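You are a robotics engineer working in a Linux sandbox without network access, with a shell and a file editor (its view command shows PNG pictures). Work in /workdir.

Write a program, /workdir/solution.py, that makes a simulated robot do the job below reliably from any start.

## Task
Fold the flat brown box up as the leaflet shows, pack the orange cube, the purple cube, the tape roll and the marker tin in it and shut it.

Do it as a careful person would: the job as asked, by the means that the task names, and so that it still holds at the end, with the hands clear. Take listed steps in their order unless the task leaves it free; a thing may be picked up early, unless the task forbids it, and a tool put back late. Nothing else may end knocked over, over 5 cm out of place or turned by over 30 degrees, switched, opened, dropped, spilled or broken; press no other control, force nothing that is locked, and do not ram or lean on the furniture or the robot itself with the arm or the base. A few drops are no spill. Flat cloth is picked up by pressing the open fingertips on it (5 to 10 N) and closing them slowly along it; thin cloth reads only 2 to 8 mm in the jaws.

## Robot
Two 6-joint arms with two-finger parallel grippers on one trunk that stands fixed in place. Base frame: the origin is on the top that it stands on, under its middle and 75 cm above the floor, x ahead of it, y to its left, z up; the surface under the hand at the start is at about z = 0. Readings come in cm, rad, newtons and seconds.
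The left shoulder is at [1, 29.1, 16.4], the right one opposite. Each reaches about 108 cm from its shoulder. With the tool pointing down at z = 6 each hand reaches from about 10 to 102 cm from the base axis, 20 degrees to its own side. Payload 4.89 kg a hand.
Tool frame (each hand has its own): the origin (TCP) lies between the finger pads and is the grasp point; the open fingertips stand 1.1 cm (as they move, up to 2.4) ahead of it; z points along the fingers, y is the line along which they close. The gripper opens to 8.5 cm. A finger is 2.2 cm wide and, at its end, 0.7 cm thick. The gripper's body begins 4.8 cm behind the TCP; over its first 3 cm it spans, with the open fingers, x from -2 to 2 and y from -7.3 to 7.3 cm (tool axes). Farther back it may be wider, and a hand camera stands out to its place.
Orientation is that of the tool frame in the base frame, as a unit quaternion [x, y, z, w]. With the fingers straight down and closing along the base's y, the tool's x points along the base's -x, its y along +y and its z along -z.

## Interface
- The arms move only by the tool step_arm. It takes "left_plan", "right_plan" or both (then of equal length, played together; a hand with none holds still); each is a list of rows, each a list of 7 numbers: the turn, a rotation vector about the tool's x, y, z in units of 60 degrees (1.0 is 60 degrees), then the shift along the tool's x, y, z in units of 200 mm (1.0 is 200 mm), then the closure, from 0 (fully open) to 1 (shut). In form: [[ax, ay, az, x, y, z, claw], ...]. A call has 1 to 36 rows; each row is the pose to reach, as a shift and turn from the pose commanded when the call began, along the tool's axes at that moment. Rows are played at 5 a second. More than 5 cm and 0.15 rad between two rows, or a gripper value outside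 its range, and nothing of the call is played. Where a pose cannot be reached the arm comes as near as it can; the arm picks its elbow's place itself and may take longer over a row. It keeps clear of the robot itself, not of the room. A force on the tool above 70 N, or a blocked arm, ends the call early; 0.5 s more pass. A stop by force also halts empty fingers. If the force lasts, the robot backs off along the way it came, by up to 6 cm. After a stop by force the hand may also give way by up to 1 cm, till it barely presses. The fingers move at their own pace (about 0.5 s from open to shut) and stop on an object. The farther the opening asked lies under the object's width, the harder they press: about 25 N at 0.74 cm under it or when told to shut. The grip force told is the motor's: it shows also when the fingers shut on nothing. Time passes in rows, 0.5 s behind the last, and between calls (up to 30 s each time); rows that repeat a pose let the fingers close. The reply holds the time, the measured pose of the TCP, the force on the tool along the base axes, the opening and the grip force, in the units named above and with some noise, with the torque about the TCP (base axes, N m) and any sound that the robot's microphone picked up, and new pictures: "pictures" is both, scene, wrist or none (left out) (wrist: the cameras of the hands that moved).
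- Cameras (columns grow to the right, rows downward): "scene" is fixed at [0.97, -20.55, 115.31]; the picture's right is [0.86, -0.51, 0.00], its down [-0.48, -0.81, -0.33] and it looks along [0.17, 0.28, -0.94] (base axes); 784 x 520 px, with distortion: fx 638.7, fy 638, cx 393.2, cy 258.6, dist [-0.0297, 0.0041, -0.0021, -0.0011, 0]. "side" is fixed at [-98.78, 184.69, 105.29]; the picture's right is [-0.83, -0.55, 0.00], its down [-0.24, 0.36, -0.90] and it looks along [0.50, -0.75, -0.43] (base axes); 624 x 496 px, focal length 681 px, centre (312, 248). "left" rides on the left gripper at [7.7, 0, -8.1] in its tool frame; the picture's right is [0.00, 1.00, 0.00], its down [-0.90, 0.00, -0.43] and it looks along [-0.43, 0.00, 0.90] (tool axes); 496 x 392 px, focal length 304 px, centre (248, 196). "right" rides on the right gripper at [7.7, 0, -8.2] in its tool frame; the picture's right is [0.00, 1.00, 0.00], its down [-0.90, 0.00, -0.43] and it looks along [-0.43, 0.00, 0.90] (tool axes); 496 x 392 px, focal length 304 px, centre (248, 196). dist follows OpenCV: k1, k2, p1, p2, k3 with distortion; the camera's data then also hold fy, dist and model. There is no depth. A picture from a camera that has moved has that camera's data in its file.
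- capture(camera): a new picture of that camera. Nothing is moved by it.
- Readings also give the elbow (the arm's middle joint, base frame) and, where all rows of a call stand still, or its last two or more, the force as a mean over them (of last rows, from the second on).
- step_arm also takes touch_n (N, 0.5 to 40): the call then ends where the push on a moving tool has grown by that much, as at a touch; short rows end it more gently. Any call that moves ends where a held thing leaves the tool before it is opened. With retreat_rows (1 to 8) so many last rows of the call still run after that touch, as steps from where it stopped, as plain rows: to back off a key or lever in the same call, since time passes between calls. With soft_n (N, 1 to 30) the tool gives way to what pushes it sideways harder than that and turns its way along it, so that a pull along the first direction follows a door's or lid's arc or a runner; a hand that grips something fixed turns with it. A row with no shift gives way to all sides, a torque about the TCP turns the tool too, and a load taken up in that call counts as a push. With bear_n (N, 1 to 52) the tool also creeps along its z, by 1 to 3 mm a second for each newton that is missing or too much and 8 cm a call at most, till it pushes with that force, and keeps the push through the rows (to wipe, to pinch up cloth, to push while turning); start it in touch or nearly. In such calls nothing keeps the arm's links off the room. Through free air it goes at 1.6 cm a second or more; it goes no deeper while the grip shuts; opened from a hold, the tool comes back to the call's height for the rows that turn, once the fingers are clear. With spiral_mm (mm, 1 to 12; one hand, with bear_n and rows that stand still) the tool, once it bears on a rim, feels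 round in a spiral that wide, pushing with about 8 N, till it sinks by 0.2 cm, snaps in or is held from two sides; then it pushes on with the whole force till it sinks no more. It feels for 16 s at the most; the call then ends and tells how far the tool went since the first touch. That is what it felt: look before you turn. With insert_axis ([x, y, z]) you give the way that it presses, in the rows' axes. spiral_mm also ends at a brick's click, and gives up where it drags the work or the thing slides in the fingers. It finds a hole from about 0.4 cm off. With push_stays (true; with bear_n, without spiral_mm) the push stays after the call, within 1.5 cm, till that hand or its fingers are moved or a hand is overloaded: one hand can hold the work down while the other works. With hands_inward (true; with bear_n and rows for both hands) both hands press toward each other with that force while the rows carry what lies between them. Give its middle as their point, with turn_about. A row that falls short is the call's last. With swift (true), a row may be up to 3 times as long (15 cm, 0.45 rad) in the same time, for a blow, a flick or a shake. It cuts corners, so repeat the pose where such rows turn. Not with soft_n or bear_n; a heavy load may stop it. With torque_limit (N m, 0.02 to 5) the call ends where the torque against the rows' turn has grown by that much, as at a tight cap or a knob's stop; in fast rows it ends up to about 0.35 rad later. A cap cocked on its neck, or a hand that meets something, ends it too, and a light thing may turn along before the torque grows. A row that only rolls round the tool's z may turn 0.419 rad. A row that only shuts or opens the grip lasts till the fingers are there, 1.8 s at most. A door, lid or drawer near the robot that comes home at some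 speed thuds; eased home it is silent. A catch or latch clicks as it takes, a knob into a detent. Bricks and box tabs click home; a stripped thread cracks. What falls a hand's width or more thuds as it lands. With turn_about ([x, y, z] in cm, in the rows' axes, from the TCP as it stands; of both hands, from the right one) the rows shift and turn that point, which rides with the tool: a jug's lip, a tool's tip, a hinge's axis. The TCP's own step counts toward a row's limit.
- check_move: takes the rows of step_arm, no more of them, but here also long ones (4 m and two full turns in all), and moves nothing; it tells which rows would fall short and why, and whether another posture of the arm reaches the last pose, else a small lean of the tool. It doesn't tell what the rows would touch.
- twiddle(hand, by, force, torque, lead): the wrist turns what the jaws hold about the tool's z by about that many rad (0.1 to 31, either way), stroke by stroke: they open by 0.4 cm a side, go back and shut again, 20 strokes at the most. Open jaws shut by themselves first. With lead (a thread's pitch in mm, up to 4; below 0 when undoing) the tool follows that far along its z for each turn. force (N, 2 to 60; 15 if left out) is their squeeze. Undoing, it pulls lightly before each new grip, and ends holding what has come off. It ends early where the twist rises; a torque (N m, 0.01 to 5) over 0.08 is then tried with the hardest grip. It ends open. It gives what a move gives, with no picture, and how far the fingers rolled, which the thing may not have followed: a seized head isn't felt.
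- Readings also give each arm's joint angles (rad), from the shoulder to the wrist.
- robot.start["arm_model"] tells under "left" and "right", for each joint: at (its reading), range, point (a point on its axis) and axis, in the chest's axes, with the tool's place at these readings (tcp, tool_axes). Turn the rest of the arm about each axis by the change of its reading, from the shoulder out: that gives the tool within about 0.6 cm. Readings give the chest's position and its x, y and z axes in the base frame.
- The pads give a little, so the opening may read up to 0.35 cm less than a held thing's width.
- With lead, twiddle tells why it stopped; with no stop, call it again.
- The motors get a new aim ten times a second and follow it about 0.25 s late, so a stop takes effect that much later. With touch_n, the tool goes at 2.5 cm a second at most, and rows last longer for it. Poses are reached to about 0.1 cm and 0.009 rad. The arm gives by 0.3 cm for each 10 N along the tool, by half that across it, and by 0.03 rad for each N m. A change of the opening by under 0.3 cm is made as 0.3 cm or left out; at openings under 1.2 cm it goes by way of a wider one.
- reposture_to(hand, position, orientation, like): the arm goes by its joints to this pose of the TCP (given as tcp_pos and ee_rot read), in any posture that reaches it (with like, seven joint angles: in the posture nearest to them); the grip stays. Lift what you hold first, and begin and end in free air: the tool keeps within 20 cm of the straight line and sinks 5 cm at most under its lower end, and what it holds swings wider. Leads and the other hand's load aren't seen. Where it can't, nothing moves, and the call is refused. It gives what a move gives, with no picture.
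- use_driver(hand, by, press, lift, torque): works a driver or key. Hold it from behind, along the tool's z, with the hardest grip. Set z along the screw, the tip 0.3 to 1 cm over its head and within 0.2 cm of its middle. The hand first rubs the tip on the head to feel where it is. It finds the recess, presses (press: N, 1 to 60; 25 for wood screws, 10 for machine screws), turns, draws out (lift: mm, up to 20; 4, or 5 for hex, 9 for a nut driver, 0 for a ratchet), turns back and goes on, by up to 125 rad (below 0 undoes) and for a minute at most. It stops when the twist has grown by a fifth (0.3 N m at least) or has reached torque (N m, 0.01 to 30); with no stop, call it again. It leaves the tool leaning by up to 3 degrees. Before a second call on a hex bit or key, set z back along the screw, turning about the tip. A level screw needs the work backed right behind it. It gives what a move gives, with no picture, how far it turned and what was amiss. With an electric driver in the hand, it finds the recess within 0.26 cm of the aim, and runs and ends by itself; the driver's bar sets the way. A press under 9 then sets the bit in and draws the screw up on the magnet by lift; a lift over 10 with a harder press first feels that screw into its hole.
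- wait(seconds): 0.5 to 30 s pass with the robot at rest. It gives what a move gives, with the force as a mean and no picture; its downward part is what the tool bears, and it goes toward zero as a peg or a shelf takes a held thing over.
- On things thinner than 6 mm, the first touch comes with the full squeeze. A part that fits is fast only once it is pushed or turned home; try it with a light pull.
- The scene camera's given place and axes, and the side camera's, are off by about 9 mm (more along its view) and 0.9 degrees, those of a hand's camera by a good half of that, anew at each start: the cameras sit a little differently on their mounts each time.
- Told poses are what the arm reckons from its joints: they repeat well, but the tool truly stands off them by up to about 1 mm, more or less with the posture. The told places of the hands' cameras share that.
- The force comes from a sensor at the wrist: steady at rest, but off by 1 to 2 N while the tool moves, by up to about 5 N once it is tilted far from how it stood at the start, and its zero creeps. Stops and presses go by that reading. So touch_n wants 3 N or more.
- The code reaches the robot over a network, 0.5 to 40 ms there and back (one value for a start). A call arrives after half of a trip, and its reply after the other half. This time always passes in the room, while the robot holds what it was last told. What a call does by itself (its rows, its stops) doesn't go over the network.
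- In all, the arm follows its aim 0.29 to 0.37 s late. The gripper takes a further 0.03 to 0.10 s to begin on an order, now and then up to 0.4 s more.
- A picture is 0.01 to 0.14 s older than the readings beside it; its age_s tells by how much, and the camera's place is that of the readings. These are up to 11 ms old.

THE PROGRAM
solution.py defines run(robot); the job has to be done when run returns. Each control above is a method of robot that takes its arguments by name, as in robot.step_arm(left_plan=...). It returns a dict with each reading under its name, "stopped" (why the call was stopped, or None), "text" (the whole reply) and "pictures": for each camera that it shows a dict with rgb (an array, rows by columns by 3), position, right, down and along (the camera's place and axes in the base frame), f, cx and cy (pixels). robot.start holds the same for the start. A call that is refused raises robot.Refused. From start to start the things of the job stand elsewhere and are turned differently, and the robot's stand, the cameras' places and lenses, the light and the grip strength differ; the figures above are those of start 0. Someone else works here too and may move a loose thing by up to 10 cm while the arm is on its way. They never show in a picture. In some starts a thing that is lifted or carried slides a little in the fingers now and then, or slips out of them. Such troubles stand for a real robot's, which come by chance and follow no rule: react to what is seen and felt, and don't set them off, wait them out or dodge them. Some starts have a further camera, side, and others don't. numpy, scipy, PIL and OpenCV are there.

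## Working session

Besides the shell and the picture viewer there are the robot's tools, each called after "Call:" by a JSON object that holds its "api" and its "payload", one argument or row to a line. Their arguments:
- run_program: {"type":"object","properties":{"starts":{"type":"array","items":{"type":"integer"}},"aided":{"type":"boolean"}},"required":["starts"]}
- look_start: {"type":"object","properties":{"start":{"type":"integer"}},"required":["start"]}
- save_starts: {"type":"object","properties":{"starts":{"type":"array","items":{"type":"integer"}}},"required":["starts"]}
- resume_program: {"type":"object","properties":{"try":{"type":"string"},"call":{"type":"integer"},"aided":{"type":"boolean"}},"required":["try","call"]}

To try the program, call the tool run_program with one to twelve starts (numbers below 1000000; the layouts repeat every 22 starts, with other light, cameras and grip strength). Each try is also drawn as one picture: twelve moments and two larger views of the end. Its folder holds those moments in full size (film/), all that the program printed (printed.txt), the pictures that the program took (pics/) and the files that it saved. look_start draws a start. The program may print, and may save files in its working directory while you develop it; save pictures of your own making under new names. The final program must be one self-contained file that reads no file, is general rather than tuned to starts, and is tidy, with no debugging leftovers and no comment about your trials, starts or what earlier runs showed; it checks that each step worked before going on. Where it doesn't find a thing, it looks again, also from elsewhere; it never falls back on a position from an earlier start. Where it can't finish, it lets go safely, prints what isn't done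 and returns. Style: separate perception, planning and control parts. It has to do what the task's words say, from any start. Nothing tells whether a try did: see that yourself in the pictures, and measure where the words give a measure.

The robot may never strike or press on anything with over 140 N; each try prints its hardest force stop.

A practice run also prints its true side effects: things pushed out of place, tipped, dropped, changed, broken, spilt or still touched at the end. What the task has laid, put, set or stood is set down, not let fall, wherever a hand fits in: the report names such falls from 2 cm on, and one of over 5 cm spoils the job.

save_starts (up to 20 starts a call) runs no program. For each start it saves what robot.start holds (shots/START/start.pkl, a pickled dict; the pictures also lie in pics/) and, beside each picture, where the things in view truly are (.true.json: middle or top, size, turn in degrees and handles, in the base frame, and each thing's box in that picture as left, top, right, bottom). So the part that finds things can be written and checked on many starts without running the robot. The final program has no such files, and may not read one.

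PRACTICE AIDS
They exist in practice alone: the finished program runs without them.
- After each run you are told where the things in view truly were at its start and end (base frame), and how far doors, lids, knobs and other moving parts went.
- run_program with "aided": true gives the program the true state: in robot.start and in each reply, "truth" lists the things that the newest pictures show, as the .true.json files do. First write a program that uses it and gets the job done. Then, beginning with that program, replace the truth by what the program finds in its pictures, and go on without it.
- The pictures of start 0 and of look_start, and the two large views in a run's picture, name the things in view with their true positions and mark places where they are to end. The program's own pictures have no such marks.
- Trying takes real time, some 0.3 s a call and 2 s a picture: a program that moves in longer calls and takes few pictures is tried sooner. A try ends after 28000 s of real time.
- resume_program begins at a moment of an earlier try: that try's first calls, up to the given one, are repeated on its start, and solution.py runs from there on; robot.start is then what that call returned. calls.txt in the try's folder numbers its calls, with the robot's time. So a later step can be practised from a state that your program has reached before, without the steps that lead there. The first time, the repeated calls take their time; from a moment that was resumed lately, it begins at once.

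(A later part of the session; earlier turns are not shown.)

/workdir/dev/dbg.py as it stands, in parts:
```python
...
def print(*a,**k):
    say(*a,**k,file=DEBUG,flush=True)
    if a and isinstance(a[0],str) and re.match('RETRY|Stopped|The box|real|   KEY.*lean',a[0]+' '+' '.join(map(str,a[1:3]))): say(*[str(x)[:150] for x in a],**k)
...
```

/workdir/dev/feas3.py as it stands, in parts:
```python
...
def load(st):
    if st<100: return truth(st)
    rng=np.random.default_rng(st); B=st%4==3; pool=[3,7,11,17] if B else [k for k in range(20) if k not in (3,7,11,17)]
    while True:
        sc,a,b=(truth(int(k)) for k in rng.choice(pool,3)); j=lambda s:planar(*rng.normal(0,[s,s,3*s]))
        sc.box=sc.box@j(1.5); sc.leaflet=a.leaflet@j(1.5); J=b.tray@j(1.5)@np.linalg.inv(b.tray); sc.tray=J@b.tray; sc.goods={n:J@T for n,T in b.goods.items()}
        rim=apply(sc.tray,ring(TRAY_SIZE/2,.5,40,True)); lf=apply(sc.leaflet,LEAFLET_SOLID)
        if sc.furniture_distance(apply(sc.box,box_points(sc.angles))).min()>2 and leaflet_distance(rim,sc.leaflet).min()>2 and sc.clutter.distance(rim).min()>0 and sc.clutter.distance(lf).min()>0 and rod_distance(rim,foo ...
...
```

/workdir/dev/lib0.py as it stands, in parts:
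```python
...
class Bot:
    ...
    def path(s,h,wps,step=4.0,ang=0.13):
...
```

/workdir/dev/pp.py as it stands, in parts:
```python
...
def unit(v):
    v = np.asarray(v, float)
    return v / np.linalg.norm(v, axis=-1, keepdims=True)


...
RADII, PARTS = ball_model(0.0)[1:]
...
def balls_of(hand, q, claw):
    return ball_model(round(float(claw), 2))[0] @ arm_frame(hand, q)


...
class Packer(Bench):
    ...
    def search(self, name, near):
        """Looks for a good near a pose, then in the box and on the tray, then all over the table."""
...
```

View /workdir/runs/108_start59/pics/000_side.png

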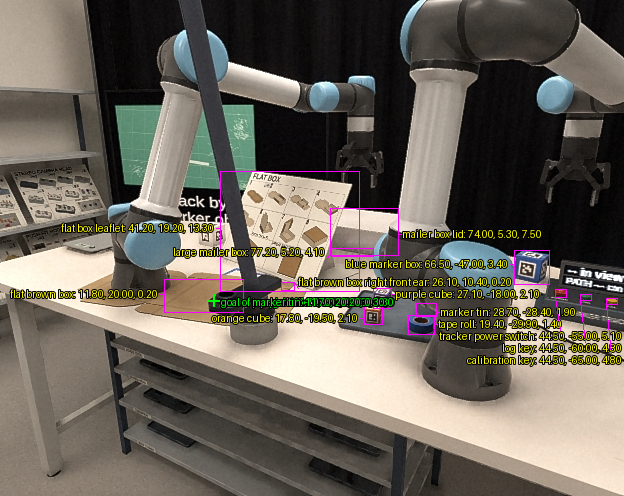

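View /workdir/runs/108_start59/pics/000_scene.png

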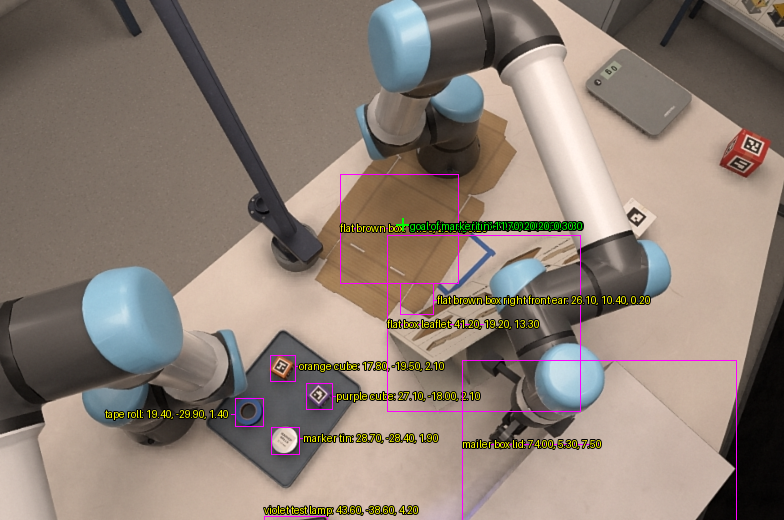

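```bash
cd /workdir; ls runs | tail -16; ls runs/108_start59 runs/108_start59/pics; cat dev/st.py dev/g2.py dev/dbg.py
```

```text
106_start7
106_start8
106_start9
107_start44
107_start45
107_start46
107_start47
107_start48
107_start51
107_start52
107_start53
107_start54
107_start57
107_start59
107_start64
108_start59
runs/108_start59:
pics

runs/108_start59/pics:
000_left.json
000_left.png
000_right.json
000_right.png
000_scene.json
000_scene.png
000_side.json
000_side.png
import sys; sys.path.insert(0,'/workdir/dev')
from pp import *
import pickle,time
np.set_printoptions(precision=2,suppress=True,linewidth=200)
def entry(run,i):
    L=pickle.load(open(f'/workdir/runs/{run}/log.pkl','rb')); e=L[i]
    return Scene(e['box'],dict(e['angles']),e['leaflet'],e['tray'],Clutter(e['clutter'],9.0),e['goods'],e['packed']),e
def joints(e,h): return np.delete(e['reply'][h+'_joint angles'],2)
def parts(sc,hand,poses,claw,tall):
    q=joints_for(hand,poses); balls=balls_of(hand,q,claw)
    far, fore = GRIPPER | (PARTS == "wrist"), PARTS == "fore"
    d=dict(joint=np.minimum(q - JOINT_LOW, JOINT_HIGH - q).min(-1) / 0.015,
      self=ball_gaps(balls[..., far, :], RADII[far], balls[..., HEAVY, :], GUARD[HEAVY] + 0.8),
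      fore=ball_gaps(balls[..., GRIPPER, :], RADII[GRIPPER], balls[..., fore, :], RADII[fore] + 0.5),
      foot=ball_gaps(balls[..., 6:, :], GUARD[6:], FEET[other(hand)], GUARD[:3]),
      post=(rod_distance(balls[..., 6:, :], POST) - RADII[6:]).min(-1) - 0.5,
      furn=(sc.furniture_distance(balls[..., 3:, :]) - RADII[3:]).min(-1),
      tall=(blocks_distance(balls[..., ~GRIPPER, :], tall) - BULK[~GRIPPER]).min(-1))
    return {k:(round(float(v.min()),1),int(v.argmin())) for k,v in d.items() if v.min()<2.5},balls
import sys; sys.path.insert(0,'/workdir/dev')
from st import *
run=sys.argv[1]; a,b,li=map(int,sys.argv[2:5])
sc,e=entry(run,li); print(e['call'],e['tag'],{k:round(v) for k,v in sc.angles.items()},sc.box[:2,3],yaw_of(sc.box))
C=pickle.load(open(f'/workdir/runs/{run}/calls.pkl','rb'))
for n,name,k,r in C:
    if a<=n<=b:
        out=[]
        for h in HANDS:
            q=np.delete(r[h+'_joint angles'],2); bl=balls_of(h,q,claw_for(r[h+'_grip_width']))
            d=sc.box_distance(bl)-BULK; f=sc.furniture_distance(bl[3:])-RADII[3:]
            out.append(f"{h[0]} {np.array(r[h+'_tcp_pos']).round(0)} box {d.min():.1f} {PARTS[d.argmin()]} furn {f.min():.1f} {PARTS[3+f.argmin()]}{3+f.argmin()} {bl[3+f.argmin()].round(0)}")
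        print(n,r['time_s'],*out)


# ---- development harness ----
import pickle,time
np.set_printoptions(precision=2,suppress=True,linewidth=200)
say=print; DEBUG=open('debug.txt','w')
def print(*a,**k):
    say(*a,**k,file=DEBUG,flush=True)
    if a and isinstance(a[0],str) and re.match('RETRY|Stopped|The box|real|   KEY.*lean',a[0]+' '+' '.join(map(str,a[1:3]))): say(*[str(x)[:150] for x in a],**k)
NAMES={'front wall':'front','wall top':'rim','inner wall':'inner','back wall':'back','lid flap':'flap','right lid wing':'right wing','left lid wing':'left wing'}
def short(n): return n.replace('right ','R').replace('left ','L').replace('front ear','FE').replace('back ear','BE')
class Spy:
    def __init__(s,robot): s.r=robot; s.start=robot.start; s.Refused=robot.Refused; s.last=None; s.n=0; s.keys=set(robot.start)
    def __getattr__(s,name):
        def call(**k):
            r=getattr(s.r,name)(**k); s.n+=1; s.last=r
            if 'left_tcp_pos' in r: CALLS.append((s.n,name,{a:b for a,b in k.items() if 'plan' not in a},{a:b for a,b in r.items() if a not in('pictures','text','truth','arm_model')}))
            for key in r:
                if key not in s.keys and not re.search('taken|stops so far|mean force|still pressing|joints allow|truth|stopped|picture',key): print('   KEY',s.n,key,r[key])
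            for line in r['text'].split('\n'):
                if re.search('click|thud|sound|heard|crack',line): print('   SOUND',s.n,line[:200])
            return r
        return call
LOG=[]; LAST={}; CALLS=[]
def report(eyes,tag):
    seen={}; sc=eyes.scene
    for t in eyes.robot.last.get('truth') or []:
        n=t['name']
        if n=='flat brown box' and sc.box is not None:
            d=np.linalg.inv(planar(*t['centre'][:2],t['yaw']))@sc.box; seen['err']=(round(float(d[0,3]),1),round(float(d[1,3]),1),round(float(yaw_of(d))),t['tilt'])
        elif n.startswith('flat brown') and 'now' in t: seen[short(NAMES.get(n[15:],n[15:]))]=t['now']
    ch={k:v for k,v in seen.items() if type(v)==tuple or abs(v-LAST.get(k,0))>1.5}; LAST.update(ch)
    if ch: print('      T',tag,' '.join(f'{k}={v}' for k,v in sorted(ch.items())))
def spied(name):
    f=getattr(Eyes,name)
    def g(s,*a,**k):
        out=f(s,*a,**k); sc=s.scene
        if name=='look':
            p=dict(s.robot.last['pictures'][a[0]]); p['rgb']=cv2.imencode('.jpg',p['rgb'],[cv2.IMWRITE_JPEG_QUALITY,97,cv2.IMWRITE_JPEG_SAMPLING_FACTOR,cv2.IMWRITE_JPEG_SAMPLING_FACTOR_444])[1]
            import sys; LOG.append(dict(tag=sys._getframe(1).f_code.co_name,call=s.robot.n,hand=a[0],pic=p,truth=s.robot.last.get('truth'),box=sc.box,angles=dict(sc.angles),leaflet=sc.leaflet,tray=sc.tray,goods=dict(sc.goods),packed=dict(sc.packed),mounts=dict(s.mounts),neutral=dict(s.neutral),clutter=sc.clutter.distances<0,carrying=dict(s.arms.carrying),reply={k:v for k,v in s.arms.reply.items() if k not in('pictures','text','truth','arm_model')},claw=dict(s.arms.claw)))
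        else:
            if name!='confirm_box' or not out: print('     =',name,out,'call',s.robot.n,'log',len(LOG)-1,sc.box is not None and (sc.box[:2,3].round(1).tolist(),round(yaw_of(sc.box))))
            report(s,name)
        return out
    setattr(Eyes,name,g)
for _n in ('look','find_box','confirm_box','find_furniture'): spied(_n)
def check(s,sc,tag='',h=None):
    box=sc.box; print('  ',tag,apply(np.linalg.inv(box),s.arms.tip(h)).round(1),'F',(box[:3,:3].T@s.arms.force(h)).round(1),'w',s.arms.width(h),'call',s.robot.n)
    if 'truth' in s.robot.start and tag in CHECKS: s.look(h); report(s,tag)
CHECKS=('ratchet','ridden','back up','held','wing','shut','on','push')
Eyes.check=check
_run=run
def run(robot):
    t0=time.time()
    try:
        spy=Spy(robot); _run(spy)
        if 'truth' in robot.start and LOG:
            for _ in range(2):
                spy.wait(seconds=30); spy.capture(camera=LOG[-1]['hand'])
                say('later',{short(NAMES.get(t['name'][15:],t['name'][15:])):t['now'] for t in spy.last['truth'] if re.search('lid|back wall|side',t['name']) and 'now' in t})
    finally: pickle.dump(LOG,open('log.pkl','wb')); pickle.dump(CALLS,open('calls.pkl','wb')); print('real',time.time()-t0)
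```

```bash
cd /workdir; ls runs/107_start59 runs/107_start59/film; cat runs/107_start59/printed.txt | cut -c1-400; cat runs/107_start59/calls.txt | cut -c1-300; ls shots/15/pics; python3 -c "
import json,glob
for f in glob.glob('shots/15/pics/*.true.json'):
    d=json.load(open(f)); d=d if isinstance(d,list) else d.get('things',d)
    for t in d:
        if not t['name'].startswith('flat brown'): print(f[-20:],t['name'],t.get('centre',t.get('top')),t.get('size'))
"
```

```text
runs/107_start59:
calls.pkl
calls.txt
debug.txt
film
film.png
log.pkl
pics
printed.txt
solution.py

runs/107_start59/film:
00_0s.png
01_0s.png
02_0s.png
03_0s.png
04_0s.png
05_0s.png
06_4s.png
07_4s.png
08_4s.png
09_4s.png
10_4s.png
11_4s.png
   KEY 2 the right forearm leant on something, up to 116 N 
Stopped, because the right hand's move ended early (stopped in row 5 (right hand): the arm was blocked (forearm on something outside); the commanded p find the things; fold the box's walls; fold its lid; pack the goods; shut the box
real 2.6971938610076904
1 1.6 s step_arm
2 3.8 s step_arm
000_left.json
000_left.png
000_left.true.json
000_right.json
000_right.png
000_right.true.json
000_scene.json
000_scene.png
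000_scene.true.json
000_side.json
000_side.png
000_side.true.json
s/000_side.true.json orange cube [17.8, -19.5, 2.1] [3.4, 3.4, 3.4]
s/000_side.true.json purple cube [27.1, -18.0, 2.1] [3.4, 3.4, 3.4]
s/000_side.true.json tape roll [19.4, -29.9, 1.4] [5.2, 4.9, 1.9]
s/000_side.true.json marker tin [28.7, -28.4, 1.9] [4.9, 4.9, 2.9]
s/000_side.true.json flat box leaflet [41.2, 19.2, 13.3] [42.0, 19.3, 26.5]
s/000_side.true.json blue marker box [66.5, -47.0, 3.4] [6.8, 6.8, 6.8]
s/000_side.true.json tracker power switch [44.5, -55.0, 5.1] None
s/000_side.true.json mailer box lid [74.0, 5.3, 7.5] None
s/000_side.true.json violet test lamp [43.6, -38.6, 4.2] [7.2, 12.2, 8.3]
s/000_side.true.json test lamp switch [41.7, -41.1, 3.0] None
s/000_side.true.json log key [44.5, -60.0, 4.8] None
s/000_side.true.json calibration key [44.5, -65.0, 4.8] None
s/000_side.true.json large mailer box [77.2, 5.2, 4.1] [41.4, 27.5, 8.2]
s/000_side.true.json record key [44.5, -70.0, 4.8] None
/000_scene.true.json orange cube [17.8, -19.5, 2.1] [3.4, 3.4, 3.4]
/000_scene.true.json purple cube [27.1, -18.0, 2.1] [3.4, 3.4, 3.4]
/000_scene.true.json tape roll [19.4, -29.9, 1.4] [5.2, 4.9, 1.9]
/000_scene.true.json marker tin [28.7, -28.4, 1.9] [4.9, 4.9, 2.9]
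/000_scene.true.json flat box leaflet [41.2, 19.2, 13.3] [42.0, 19.3, 26.5]
/000_scene.true.json blue marker box [66.5, -47.0, 3.4] [6.8, 6.8, 6.8]
/000_scene.true.json tracker power switch [44.5, -55.0, 5.1] None
/000_scene.true.json mailer box lid [74.0, 5.3, 7.5] None
/000_scene.true.json violet test lamp [43.6, -38.6, 4.2] [7.2, 12.2, 8.3]
/000_scene.true.json test lamp switch [41.7, -41.1, 3.0] None
/000_scene.true.json log key [44.5, -60.0, 4.8] None
/000_scene.true.json calibration key [44.5, -65.0, 4.8] None
/000_scene.true.json large mailer box [77.2, 5.2, 4.1] [41.4, 27.5, 8.2]
/000_scene.true.json record key [44.5, -70.0, 4.8] None
/000_right.true.json orange cube [17.8, -19.5, 2.1] [3.4, 3.4, 3.4]
/000_right.true.json purple cube [27.1, -18.0, 2.1] [3.4, 3.4, 3.4]
/000_right.true.json tape roll [19.4, -29.9, 1.4] [5.2, 4.9, 1.9]
/000_right.true.json marker tin [28.7, -28.4, 1.9] [4.9, 4.9, 2.9]
/000_right.true.json flat box leaflet [41.2, 19.2, 13.3] [42.0, 19.3, 26.5]
/000_right.true.json blue marker box [66.5, -47.0, 3.4] [6.8, 6.8, 6.8]
/000_right.true.json tracker power switch [44.5, -55.0, 5.1] None
/000_right.true.json mailer box lid [74.0, 5.3, 7.5] None
/000_right.true.json violet test lamp [43.6, -38.6, 4.2] [7.2, 12.2, 8.3]
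/000_right.true.json test lamp switch [41.7, -41.1, 3.0] None
/000_right.true.json log key [44.5, -60.0, 4.8] None
/000_right.true.json calibration key [44.5, -65.0, 4.8] None
/000_right.true.json large mailer box [77.2, 5.2, 4.1] [41.4, 27.5, 8.2]
/000_right.true.json record key [44.5, -70.0, 4.8] None
s/000_left.true.json orange cube [17.8, -19.5, 2.1] [3.4, 3.4, 3.4]
s/000_left.true.json purple cube [27.1, -18.0, 2.1] [3.4, 3.4, 3.4]
s/000_left.true.json tape roll [19.4, -29.9, 1.4] [5.2, 4.9, 1.9]
s/000_left.true.json marker tin [28.7, -28.4, 1.9] [4.9, 4.9, 2.9]
s/000_left.true.json flat box leaflet [41.2, 19.2, 13.3] [42.0, 19.3, 26.5]
s/000_left.true.json blue marker box [66.5, -47.0, 3.4] [6.8, 6.8, 6.8]
s/000_left.true.json tracker power switch [44.5, -55.0, 5.1] None
s/000_left.true.json mailer box lid [74.0, 5.3, 7.5] None
s/000_left.true.json violet test lamp [43.6, -38.6, 4.2] [7.2, 12.2, 8.3]
s/000_left.true.json test lamp switch [41.7, -41.1, 3.0] None
s/000_left.true.json log key [44.5, -60.0, 4.8] None
s/000_left.true.json calibration key [44.5, -65.0, 4.8] None
s/000_left.true.json large mailer box [77.2, 5.2, 4.1] [41.4, 27.5, 8.2]
s/000_left.true.json record key [44.5, -70.0, 4.8] None
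```

View /workdir/runs/107_start59/film.png

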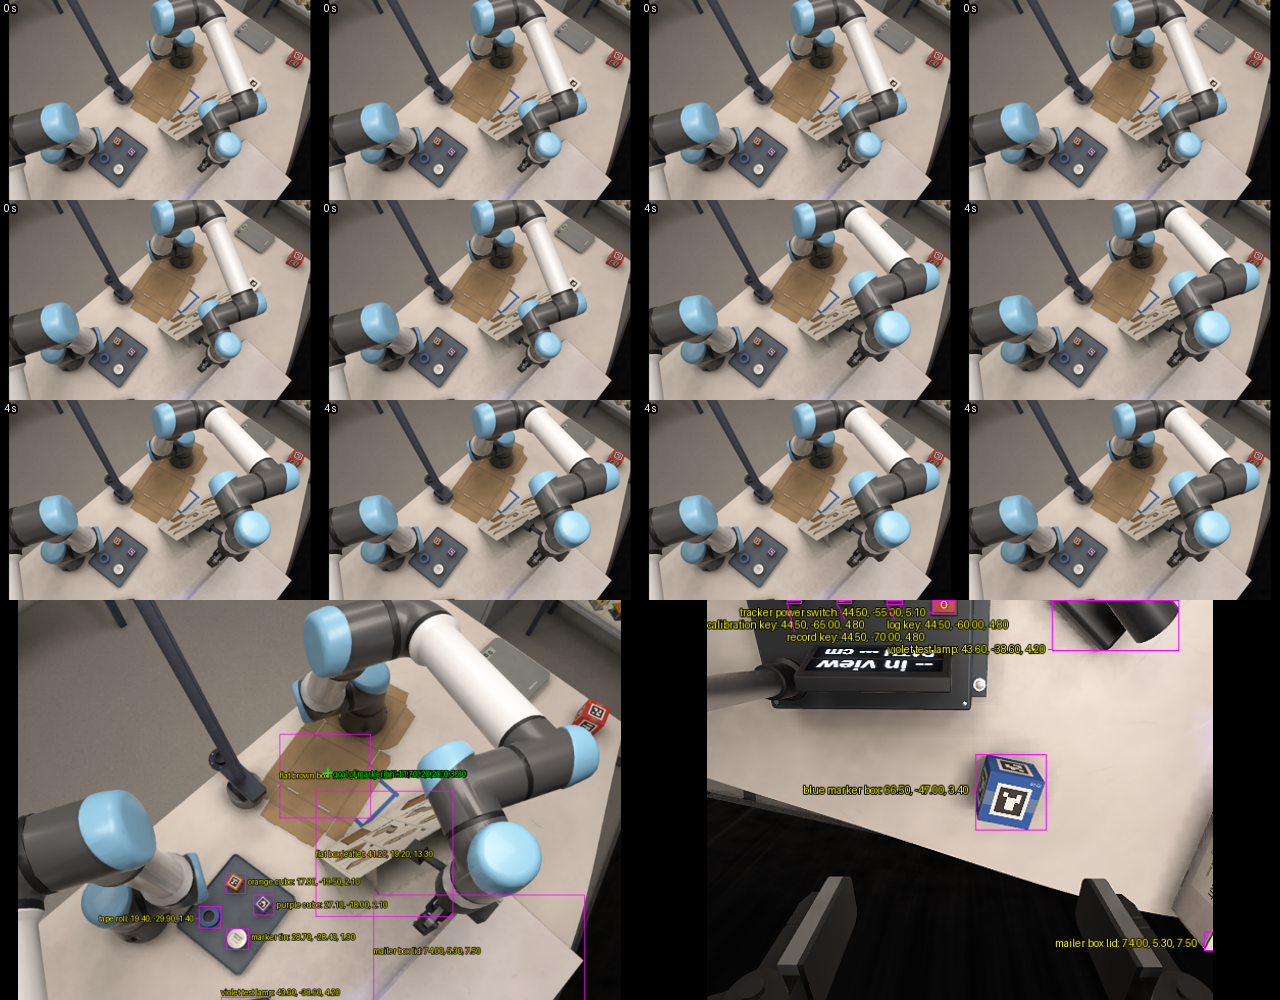

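```bash
cd /workdir; cat > dev/s1.py <<'E'
import sys; sys.path.insert(0,'/workdir/dev')
from st import *
import glob,json
for s in range(20):
    d=pickle.load(open(f'shots/{s}/start.pkl','rb'))
    things={}
    for f in glob.glob(f'shots/{s}/pics/*.true.json'):
        t=json.load(open(f)); t=t if isinstance(t,list) else t.get('things',t)
        for x in t: things[x['name']]=x
    print(s,np.array(d['left_tcp_pos']).round(0),np.array(d['right_tcp_pos']).round(0),np.array(d['left_joint angles']).round(2),np.array(d['right_joint angles']).round(2),{k:(v.get('centre',v.get('top')),v.get('size')) for k,v in things.items() if re.search('tracker|leaflet|mast',k)})
E
OMP_NUM_THREADS=1 python3 dev/s1.py
```

```text
0 [55.  9. 34.] [ 46. -40.  30.] [0.37 0.21 0.   1.35 1.56 1.57 0.37] [-0.3  -0.26  0.    1.91  1.65  1.57 -0.3 ] {'tracker power switch': ([49.5, -55.0, 5.1], None), 'flat box leaflet': ([50.2, 22.2, 13.3], [42.0, 19.3, 26.5])}
1 [54. 16. 31.] [ 47. -30.  33.] [0.25 0.09 0.   1.58 1.67 1.57 0.25] [-0.04 -0.2   0.    1.8   1.6   1.57 -0.04] {'flat box leaflet': ([44.9, 27.0, 13.3], [42.0, 19.3, 26.5]), 'tracker power switch': ([49.5, -55.0, 5.1], None)}
2 [55. 10. 31.] [ 46. -39.  33.] [0.34 0.18 0.   1.47 1.66 1.57 0.34] [-0.26 -0.27  0.    1.83  1.57  1.57 -0.26] {'flat box leaflet': ([51.9, 18.4, 13.3], [42.0, 19.3, 26.5]), 'tracker power switch': ([49.5, -55.0, 5.1], None)}
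3 [55. -9. 29.] [ 31. -78.  24.] [0.62 0.51 0.   1.08 1.59 1.57 0.61] [-1.28 -0.15  0.    2.    1.85  1.57 -1.28] {'flat box leaflet': ([40.3, -17.3, 13.3], [42.0, 19.3, 26.5]), 'tracker power switch': ([44.5, -100.0, 5.1], None)}
4 [54. 16. 29.] [ 56. -29.  28.] [0.24 0.09 0.   1.63 1.72 1.57 0.24] [-0.    0.04  0.    1.71  1.75  1.57 -0.  ] {'flat box leaflet': ([45.1, 23.4, 13.3], [42.0, 19.3, 26.5]), 'tracker power switch': ([49.5, -55.0, 5.1], None)}
5 [56.  2. 33.] [ 53. -36.  32.] [0.47 0.33 0.   1.24 1.57 1.57 0.47] [-0.17 -0.08  0.    1.72  1.64  1.57 -0.17] {'flat box leaflet': ([51.5, 14.0, 13.3], [42.0, 19.3, 26.5]), 'tracker power switch': ([49.5, -60.0, 5.1], None)}
6 [64. 24. 24.] [ 58. -36.  31.] [0.07 0.26 0.   1.54 1.8  1.57 0.07] [-0.14  0.05  0.    1.61  1.66  1.57 -0.14] {'flat box leaflet': ([56.1, 19.0, 13.3], [42.0, 19.3, 26.5]), 'tracker power switch': ([49.5, -55.0, 5.1], None)}
7 [39. -4. 32.] [ 44. -68.  27.] [0.72 0.14 0.   1.48 1.62 1.57 0.72] [-0.9  -0.11  0.    1.88  1.78  1.57 -0.9 ] {'flat box leaflet': ([44.6, -21.9, 13.3], [42.0, 19.3, 26.5]), 'tracker power switch': ([44.5, -100.0, 5.1], None)}
8 [55.  9. 32.] [ 46. -40.  25.] [0.35 0.2  0.   1.42 1.62 1.57 0.35] [-0.3  -0.26  0.    2.05  1.8   1.57 -0.3 ] {'tracker power switch': ([44.5, -55.0, 5.1], None), 'flat box leaflet': ([47.3, 18.7, 13.3], [42.0, 19.3, 26.5])}
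9 [60. -1. 27.] [ 54. -60.  33.] [0.47 0.45 0.   1.2  1.65 1.57 0.47] [-0.63  0.01  0.    1.61  1.61  1.57 -0.63] {'tracker power switch': ([44.5, -60.0, 5.1], None), 'flat box leaflet': ([40.9, 11.4, 13.3], [42.0, 19.3, 26.5])}
10 [60. 19. 30.] [ 58. -35.  25.] [0.16 0.2  0.   1.48 1.68 1.57 0.16] [-0.13  0.07  0.    1.74  1.82  1.57 -0.13] {'flat box leaflet': ([47.7, 15.4, 13.3], [42.0, 19.3, 26.5]), 'tracker power switch': ([49.5, -55.0, 5.1], None)}
11 [47. -6. 28.] [ 55. -58.  30.] [0.65 0.31 0.   1.38 1.69 1.57 0.65] [-0.57  0.02  0.    1.66  1.69  1.57 -0.57] {'flat box leaflet': ([49.2, -23.0, 13.3], [42.0, 19.3, 26.5])}
12 [65. 22. 25.] [ 68. -25.  24.] [0.11 0.3  0.   1.47 1.76 1.57 0.11] [0.06 0.35 0.   1.44 1.78 1.57 0.06] {'flat box leaflet': ([53.3, 21.9, 13.3], [42.0, 19.3, 26.5])}
13 [46. 12. 25.] [ 57. -36.  25.] [ 0.37 -0.01  0.    1.82  1.81  1.57  0.36] [-0.14  0.03  0.    1.78  1.82  1.57 -0.14] {'flat box leaflet': ([46.7, 19.4, 13.3], [42.0, 19.3, 26.5]), 'tracker power switch': ([44.5, -60.0, 5.1], None)}
14 [56.  7. 34.] [ 52. -51.  24.] [0.39 0.23 0.   1.33 1.57 1.57 0.39] [-0.48 -0.08  0.    1.92  1.85  1.57 -0.48] {'tracker power switch': ([49.5, -55.0, 5.1], None), 'flat box leaflet': ([49.1, 17.1, 13.3], [42.0, 19.3, 26.5])}
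15 [55. 12. 33.] [ 58. -44.  32.] [0.31 0.15 0.   1.45 1.6  1.57 0.31] [-0.31  0.02  0.    1.61  1.63  1.57 -0.31] {'flat box leaflet': ([41.2, 19.2, 13.3], [42.0, 19.3, 26.5]), 'tracker power switch': ([44.5, -55.0, 5.1], None)}
16 [62. 17. 24.] [ 36. -69.  30.] [0.19 0.28 0.   1.52 1.8  1.57 0.19] [-1.06 -0.26  0.    1.91  1.66  1.57 -1.06] {'flat box leaflet': ([46.7, 18.7, 13.3], [42.0, 19.3, 26.5]), 'tracker power switch': ([49.5, -55.0, 5.1], None)}
17 [56. -2. 30.] [ 14. -79.  28.] [0.52 0.39 0.   1.2  1.6  1.57 0.52] [-1.72 -0.34  0.    2.02  1.69  1.57 -1.72] {'flat box leaflet': ([45.7, -20.7, 13.3], [42.0, 19.3, 26.5]), 'tracker power switch': ([44.5, -100.0, 5.1], None)}
18 [62.  6. 26.] [ 47. -44.  31.] [0.36 0.4  0.   1.3  1.7  1.57 0.36] [-0.38 -0.25  0.    1.88  1.64  1.57 -0.38] {'flat box leaflet': ([52.9, 21.6, 13.3], [42.0, 19.3, 26.5]), 'tracker power switch': ([49.5, -55.0, 5.1], None)}
19 [60. 11. 26.] [ 62. -40.  27.] [0.31 0.29 0.   1.45 1.74 1.57 0.3 ] [-0.21  0.13  0.    1.63  1.75  1.57 -0.21] {'flat box leaflet': ([46.7, 18.6, 13.3], [42.0, 19.3, 26.5]), 'tracker power switch': ([49.5, -55.0, 5.1], None)}
```

```bash
cd /workdir; python3 - <<'E'
import glob,cv2,numpy as np
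fs=sorted(glob.glob('shots/*/pics/000_side.png'),key=lambda f:int(f.split('/')[1]))
print(fs)
ims=[cv2.resize(cv2.imread(f),(468,372)) for f in fs]
for im,f in zip(ims,fs): cv2.putText(im,f.split('/')[1],(5,25),0,1,(0,255,255),2)
while len(ims)%4: ims.append(ims[0]*0)
cv2.imwrite('view/sides.png',np.vstack([np.hstack(ims[i:i+4]) for i in range(0,len(ims),4)]))
E
```

```text
['shots/0/pics/000_side.png', 'shots/1/pics/000_side.png', 'shots/2/pics/000_side.png', 'shots/3/pics/000_side.png', 'shots/4/pics/000_side.png', 'shots/5/pics/000_side.png', 'shots/6/pics/000_side.png', 'shots/7/pics/000_side.png', 'shots/8/pics/000_side.png', 'shots/9/pics/000_side.png', 'shots/10/pics/000_side.png', 'shots/11/pics/000_side.png', 'shots/12/pics/000_side.png', 'shots/13/pics/000_side.png', 'shots/14/pics/000_side.png', 'shots/15/pics/000_side.png', 'shots/16/pics/000_side.png', 'shots/17/pics/000_side.png', 'shots/18/pics/000_side.png', 'shots/19/pics/000_side.png']
```

View /workdir/view/sides.png

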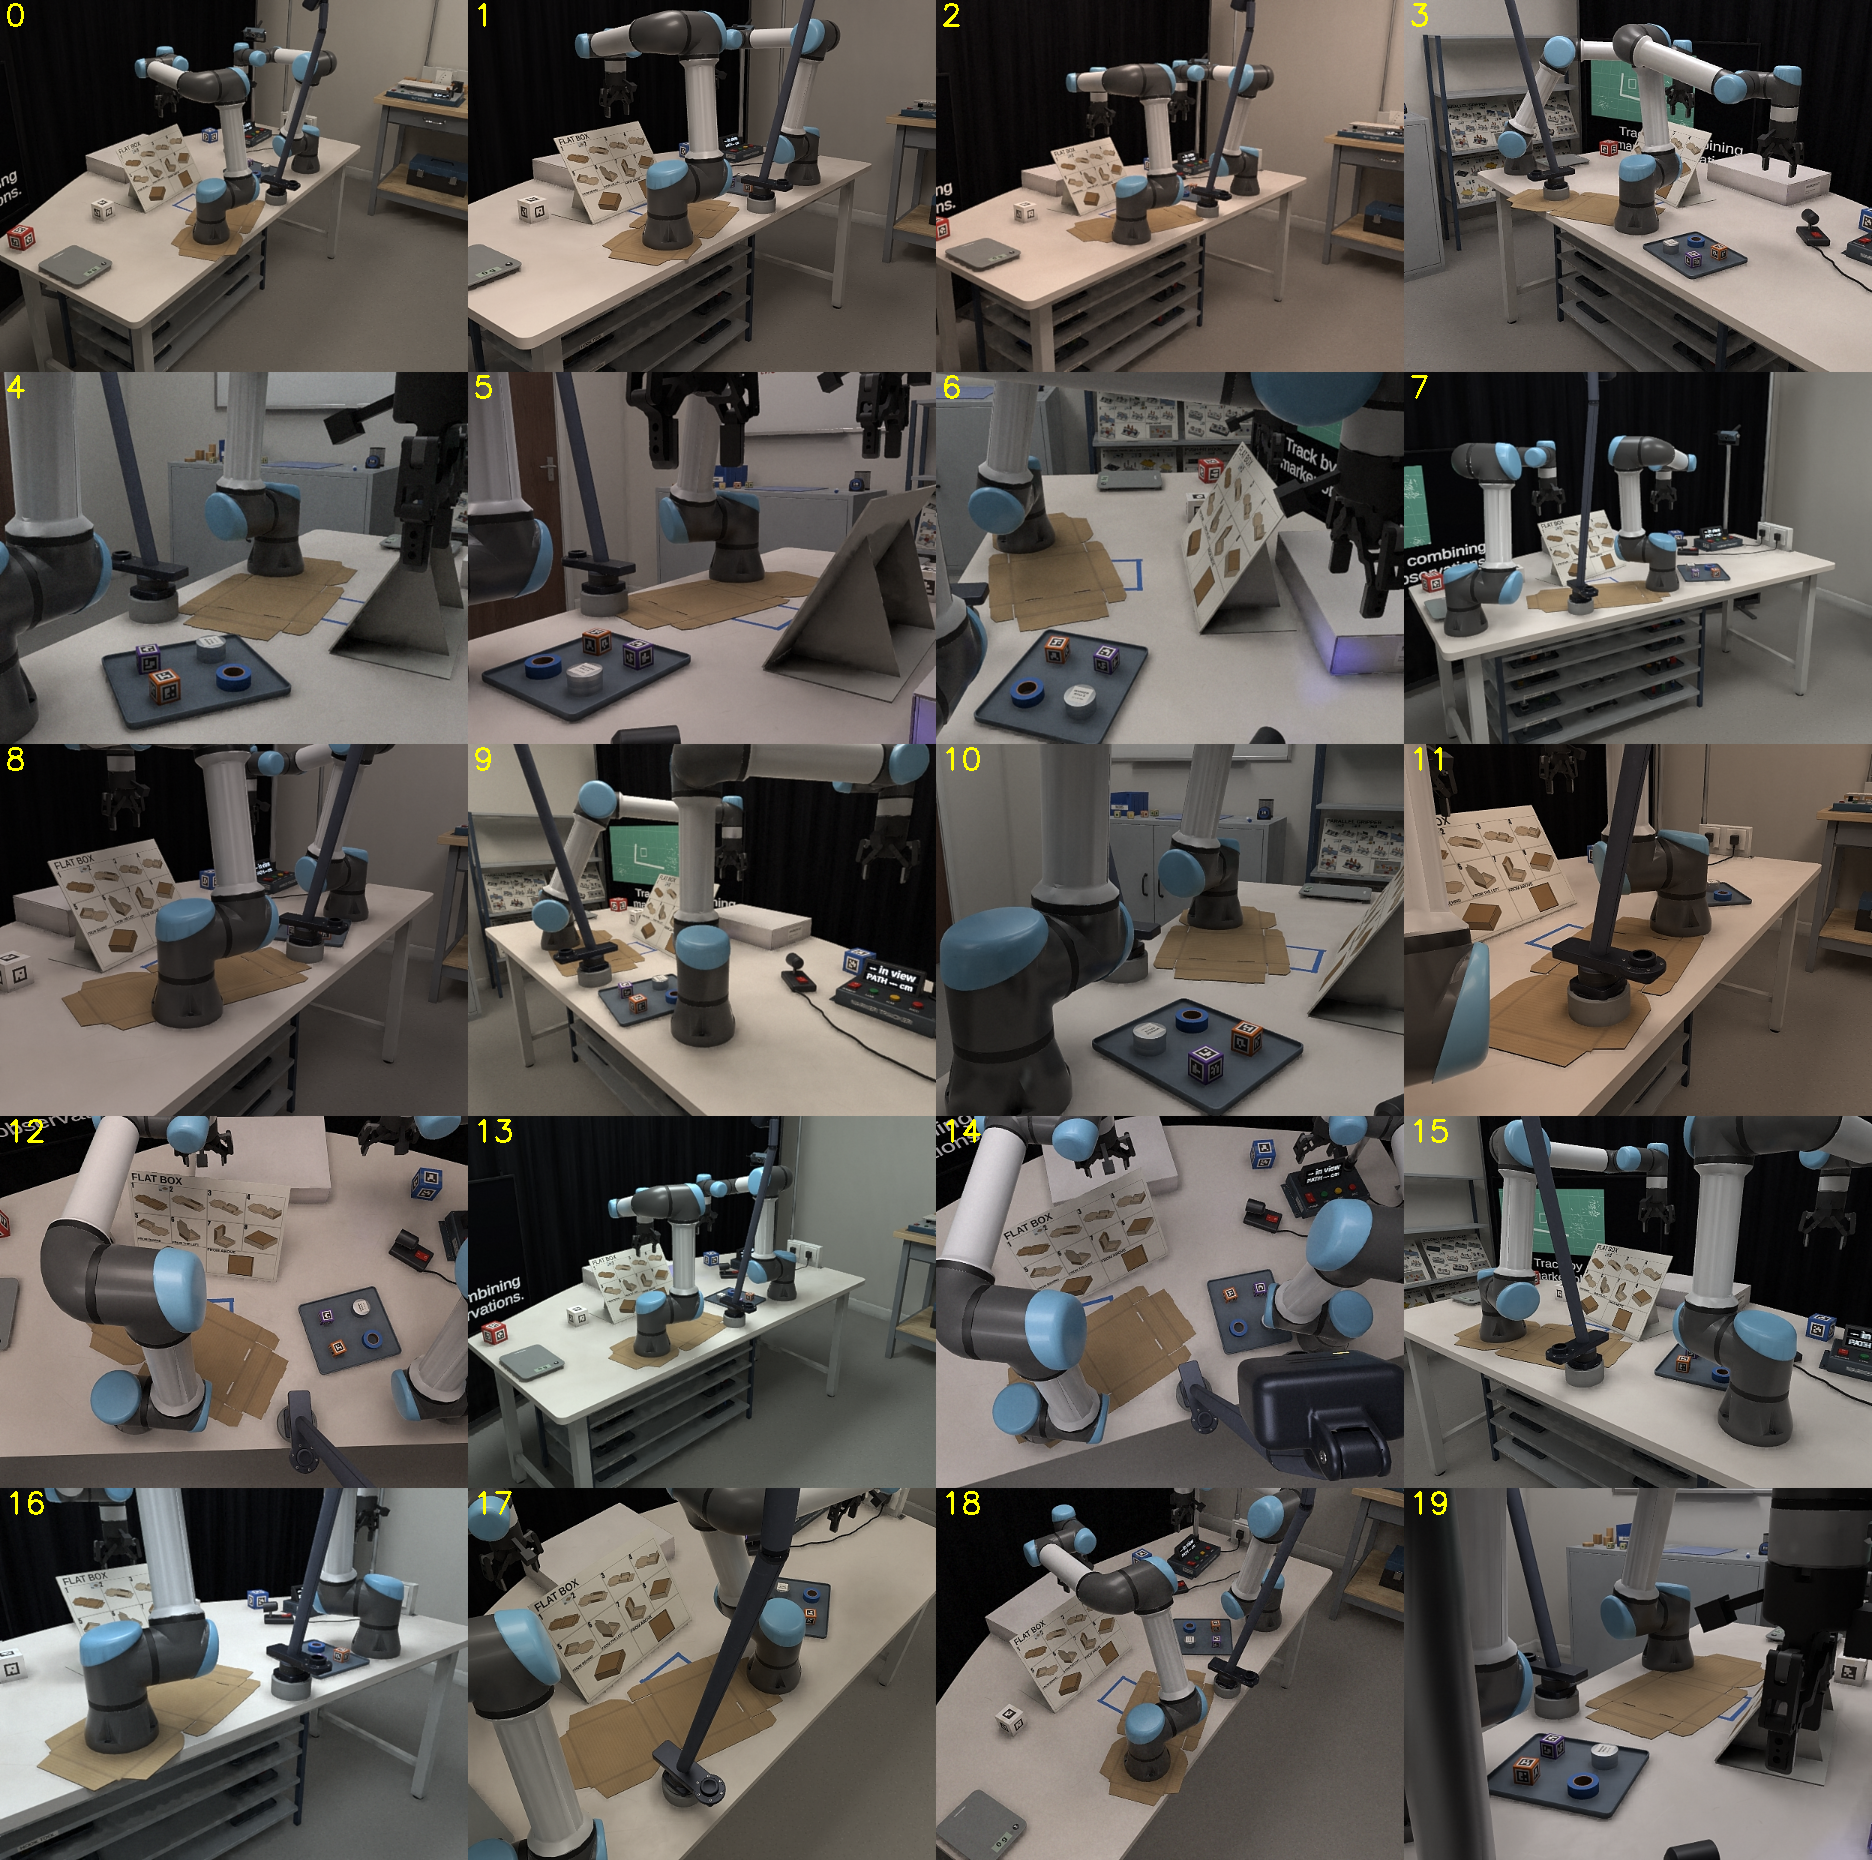

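```bash
cd /workdir; python3 - <<'E'
import cv2,numpy as np,json
out=[]
for s,(x0,y0) in ((0,(290,20)),(7,(390,50)),(2,(270,20))):
    im=cv2.imread(f'shots/{s}/pics/000_side.png')[y0:y0+220,x0:x0+100]
    im=cv2.resize(np.clip(im.astype(float)**0.6*13,0,255).astype(np.uint8),None,fx=5,fy=5,interpolation=cv2.INTER_CUBIC)
    out.append(im); print(s,json.load(open(f'shots/{s}/pics/000_side.json')))
cv2.imwrite('view/head.png',np.hstack(out))
E
```

```text
0 {'position': [-98.78, 184.69, 105.29], 'right': [-0.834, -0.5518, 0.0], 'down': [-0.2368, 0.3579, -0.9032], 'along': [0.4984, -0.7533, -0.4291], 'f': 681.4, 'cx': 312.0, 'cy': 248.0, 'age_s': 0.104}
7 {'position': [-168.98, 76.89, 74.16], 'right': [-0.52, -0.8542, 0.0], 'down': [-0.2392, 0.1456, -0.96], 'along': [0.82, -0.4992, -0.2801], 'f': 681.4, 'cx': 312.0, 'cy': 248.0, 'age_s': 0.129}
2 {'position': [-117.32, 176.27, 71.19], 'right': [-0.7838, -0.621, 0.0], 'down': [-0.1622, 0.2047, -0.9653], 'along': [0.5995, -0.7566, -0.2611], 'f': 681.4, 'cx': 312.0, 'cy': 248.0, 'age_s': 0.03}
```

View /workdir/view/head.png

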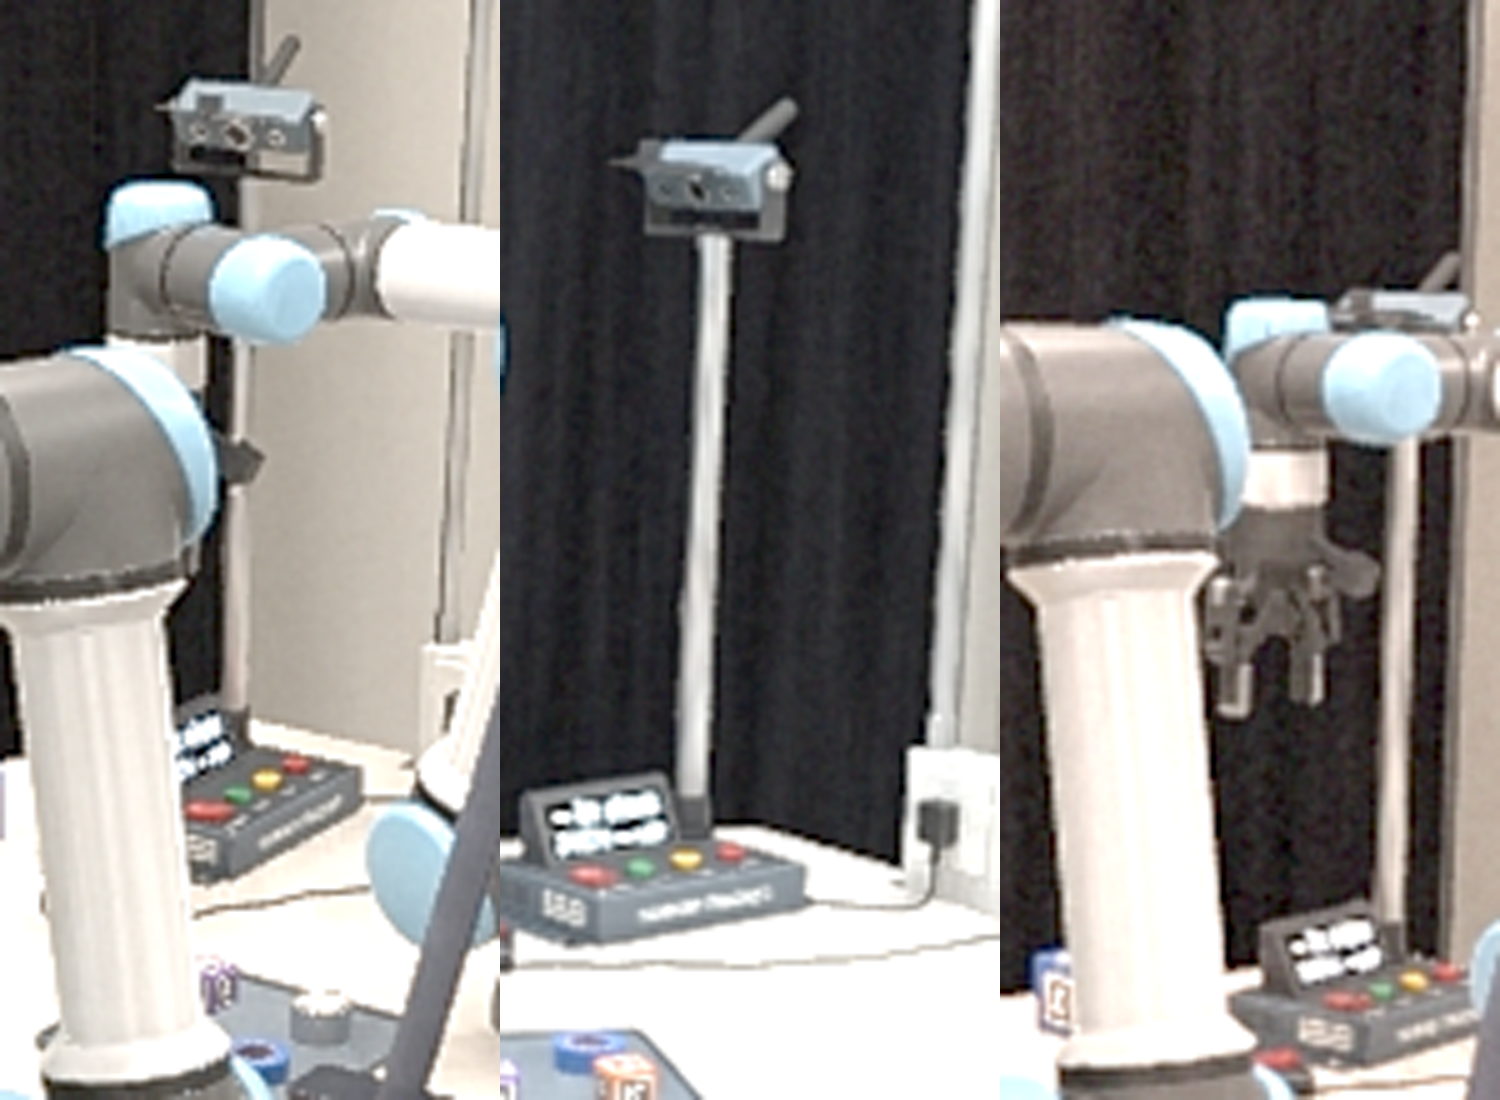

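```bash
cd /workdir; cat > dev/s2.py <<'E'
import sys; sys.path.insert(0,'/workdir/dev')
from st import *
import json
def ray(s,u,v,off):
    c=json.load(open(f'shots/{s}/pics/000_side.json'))
    d=np.array(c['right'])*(u-c['cx'])/c['f']+np.array(c['down'])*(v-c['cy'])/c['f']+np.array(c['along'])
    return np.array(c['position'])-off,unit(d)
def tri(a,b):
    A=np.zeros((3,3));B=np.zeros(3)
    for p,d in (ray(0,*a,np.array([49.5,-55,0])),ray(7,*b,np.array([44.5,-100,0]))):
        M=np.eye(3)-np.outer(d,d);A+=M;B+=M@p
    return np.linalg.solve(A,B)
z=lambda x,y:(290+x/5,20+y/5); w=lambda x,y:(390+(x-500)/5,50+y/5)
for n,a,b in (('switch',z(210,805),w(592,872)),('record',z(297,762),w(731,850)),('base',z(237,715),w(693,800)),('top',z(245,178),w(713,238)),('tip',z(157,107),w(610,160)),('knob',z(322,122),w(783,175)),('lens',z(236,135),w(697,186)),('ant',z(295,38),w(792,102))):
    print(n,tri(a,b))
q=np.array([-0.463,0.058,1.55,1.607,1.571,-0.463]); b=balls_of('right',q,0)
for p,r,c in zip(PARTS,RADII,b):
    if p in('fore','wrist'): print(p,r,c-[44.5,-55,0])
E
OMP_NUM_THREADS=1 python3 dev/s2.py
```

```text
switch [-0.66  0.7   4.4 ]
record [ -0.61 -14.35   4.17]
base [  7.21 -16.67   6.62]
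top [  6.63 -15.45  54.77]
tip [10.51 -7.44 61.21]
knob [ -0.3  -16.41  60.  ]
lens [  5.88 -12.74  58.92]
ant [  6.51 -23.17  65.48]
fore 4.0 [-31.51  10.29  58.64]
fore 4.0 [-27.68   8.38  58.48]
fore 4.0 [-23.85   6.47  58.32]
fore 4.0 [-20.02   4.56  58.16]
fore 4.0 [-16.19   2.64  58.  ]
fore 4.0 [-12.35   0.73  57.85]
fore 4.0 [-8.52 -1.18 57.69]
fore 4.0 [-4.69 -3.1  57.53]
wrist 4.1 [-1.83 -6.76 57.37]
wrist 4.1 [-0.04 -3.18 57.37]
wrist 4.1 [ 1.75  0.4  57.37]
wrist 4.1 [ 3.53  3.98 57.37]
wrist 4.1 [ 3.84  6.84 57.37]
wrist 4.1 [ 7.42  5.05 57.37]
wrist 4.1 [11.    3.27 57.36]
wrist 4.1 [14.58  1.48 57.36]
wrist 4.1 [13.69  1.93 59.36]
wrist 4.1 [13.68  1.93 53.36]
```

```bash
cd /workdir; grep -n "slack\|leant\|RETRY" runs/107_start54/debug.txt | cut -c1-200; awk '/^pack marker/{f=1} f' runs/107_start54/debug.txt | cut -c1-220 | head -60
```

```text
167:slack left wing
256:   KEY 443 the left forearm leant on something, up to 22 N 
257:RETRY the lid is caught
267:RETRY the lid is caught
284:RETRY the lid is caught
294:RETRY the lid is caught
pack marker tin right 2.4 1.6 t 987
   pattern marker tin 1.0
   took marker tin 4.84 20.5 [-0.4  0.   0.2]
   confirm 1.0 0.92 10.0 0.13 0.0
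      T confirm_box err=(-0.1, 0.0, 0, 0)
   put marker tin [-4.03  3.94  0.49] 4.84 [-0.1  0.4  1.3]
   pattern marker tin 1.0
   view right 0.85 0
   pattern orange cube 1.0
   pattern purple cube 1.0
   pattern tape roll 0.71
   pattern marker tin 1.0
  move to [25. 18.] 80.0 for shut 0.8
   confirm 1.0 0.71 19.0 0.04 0.1
      T confirm_box err=(-0.1, -0.0, 0, 0)
   view right 0.78 0
   fit 1.0 0.89 108.5 {'back': 42, 'lid': 21}
     = find_box True call 434 log 79 ([25.0, 18.0], 80)
      T find_box err=(0.1, 0.0, 0, 0)
plan shut left 0.7 0.1 off -6.0 z [ 0.3 -0.3 -0.9] t 1054
   confirm 1.0 0.87 106.0 0.1 0.1
      T confirm_box err=(0.2, 0.1, 1, 0)
   press [-3.2 -4.4 35.7] [-0.9 -2.6 32.9] [-0.05  0.01  0.01]
   pin [-5.8 -9.8  5.3] [ 0.   0.4 -0.9] [-0.9 -2.6 32.9]
   KEY 443 the left forearm leant on something, up to 22 N 
RETRY the lid is caught
   view right 0.75 0
   fit 1.0 0.89 97.0 {'back': 50, 'lid': 30}
     = find_box True call 448 log 82 ([25.2, 18.3], 80)
      T find_box back=49.4 err=(0.0, 0.0, 0, 0) lid=30.7
plan shut left 0.5 -0.1 off -6.0 z [ 0.3 -0.3 -0.9] t 1086
   confirm 1.0 0.88 91.0 0.27 0.2
      T confirm_box err=(0.1, 0.3, -1, 0) lid=23.0
   press [-2.1 -3.2 35.6] [-2.2 -3.1 35.7] [0. 0. 0.]
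   pin [-5.9 -9.8  5.4] [ 0.   0.4 -0.9] [-2.2 -3.1 35.7]
RETRY the lid is caught
   view right 0.82 0
   fit 1.0 0.9 90.5 {'back': 30, 'lid': 35}
     = find_box True call 462 log 85 ([26.7, 18.9], 80)
      T find_box LBE=82.7 RBE=82.8 back=27.0 err=(-0.1, 0.1, 0, 0) lid=37.3
  move to [24. 20.] 85.0 for shut 0.7
   confirm 1.0 0.69 13.0 0.06 0.1
      T confirm_box back=8.3 err=(-0.1, 0.1, -1, 0)
   view right 0.79 0
   fit 1.0 0.9 146.5 {'back': 11, 'lid': 10}
     = find_box True call 472 log 87 ([24.1, 19.9], 85)
      T find_box err=(-0.0, -0.0, 0, 0)
plan shut left 0.3 -0.3 off -6.0 z [ 0.3 -0.3 -0.9] t 1134
   confirm 0.99 0.84 90.5 0.24 0.2
      T confirm_box err=(0.2, 0.1, 1, 0) lid=11.1
   press [-2.8 -5.1 35.2] [-2.6 -4.6 35. ] [0.   0.01 0.  ]
   pin [-6.  -9.7  5.4] [ 0.   0.4 -0.9] [-2.6 -4.6 35. ]
RETRY the lid is caught
   view right 0.8 0
   fit 1.0 0.9 132.5 {'back': 15, 'lid': 12}
     = find_box True call 486 log 90 ([24.3, 19.9], 86)
      T find_box back=10.1 err=(0.0, 0.1, 1, 0) lid=16.8
plan shut left 0.5 -0.1 off -6.0 z [ 0.3 -0.3 -0.9] t 1165
   confirm 1.0 0.83 82.0 0.16 0.2
      T confirm_box err=(0.2, 0.1, 1, 0) inner=91.2 lid=13.6
```

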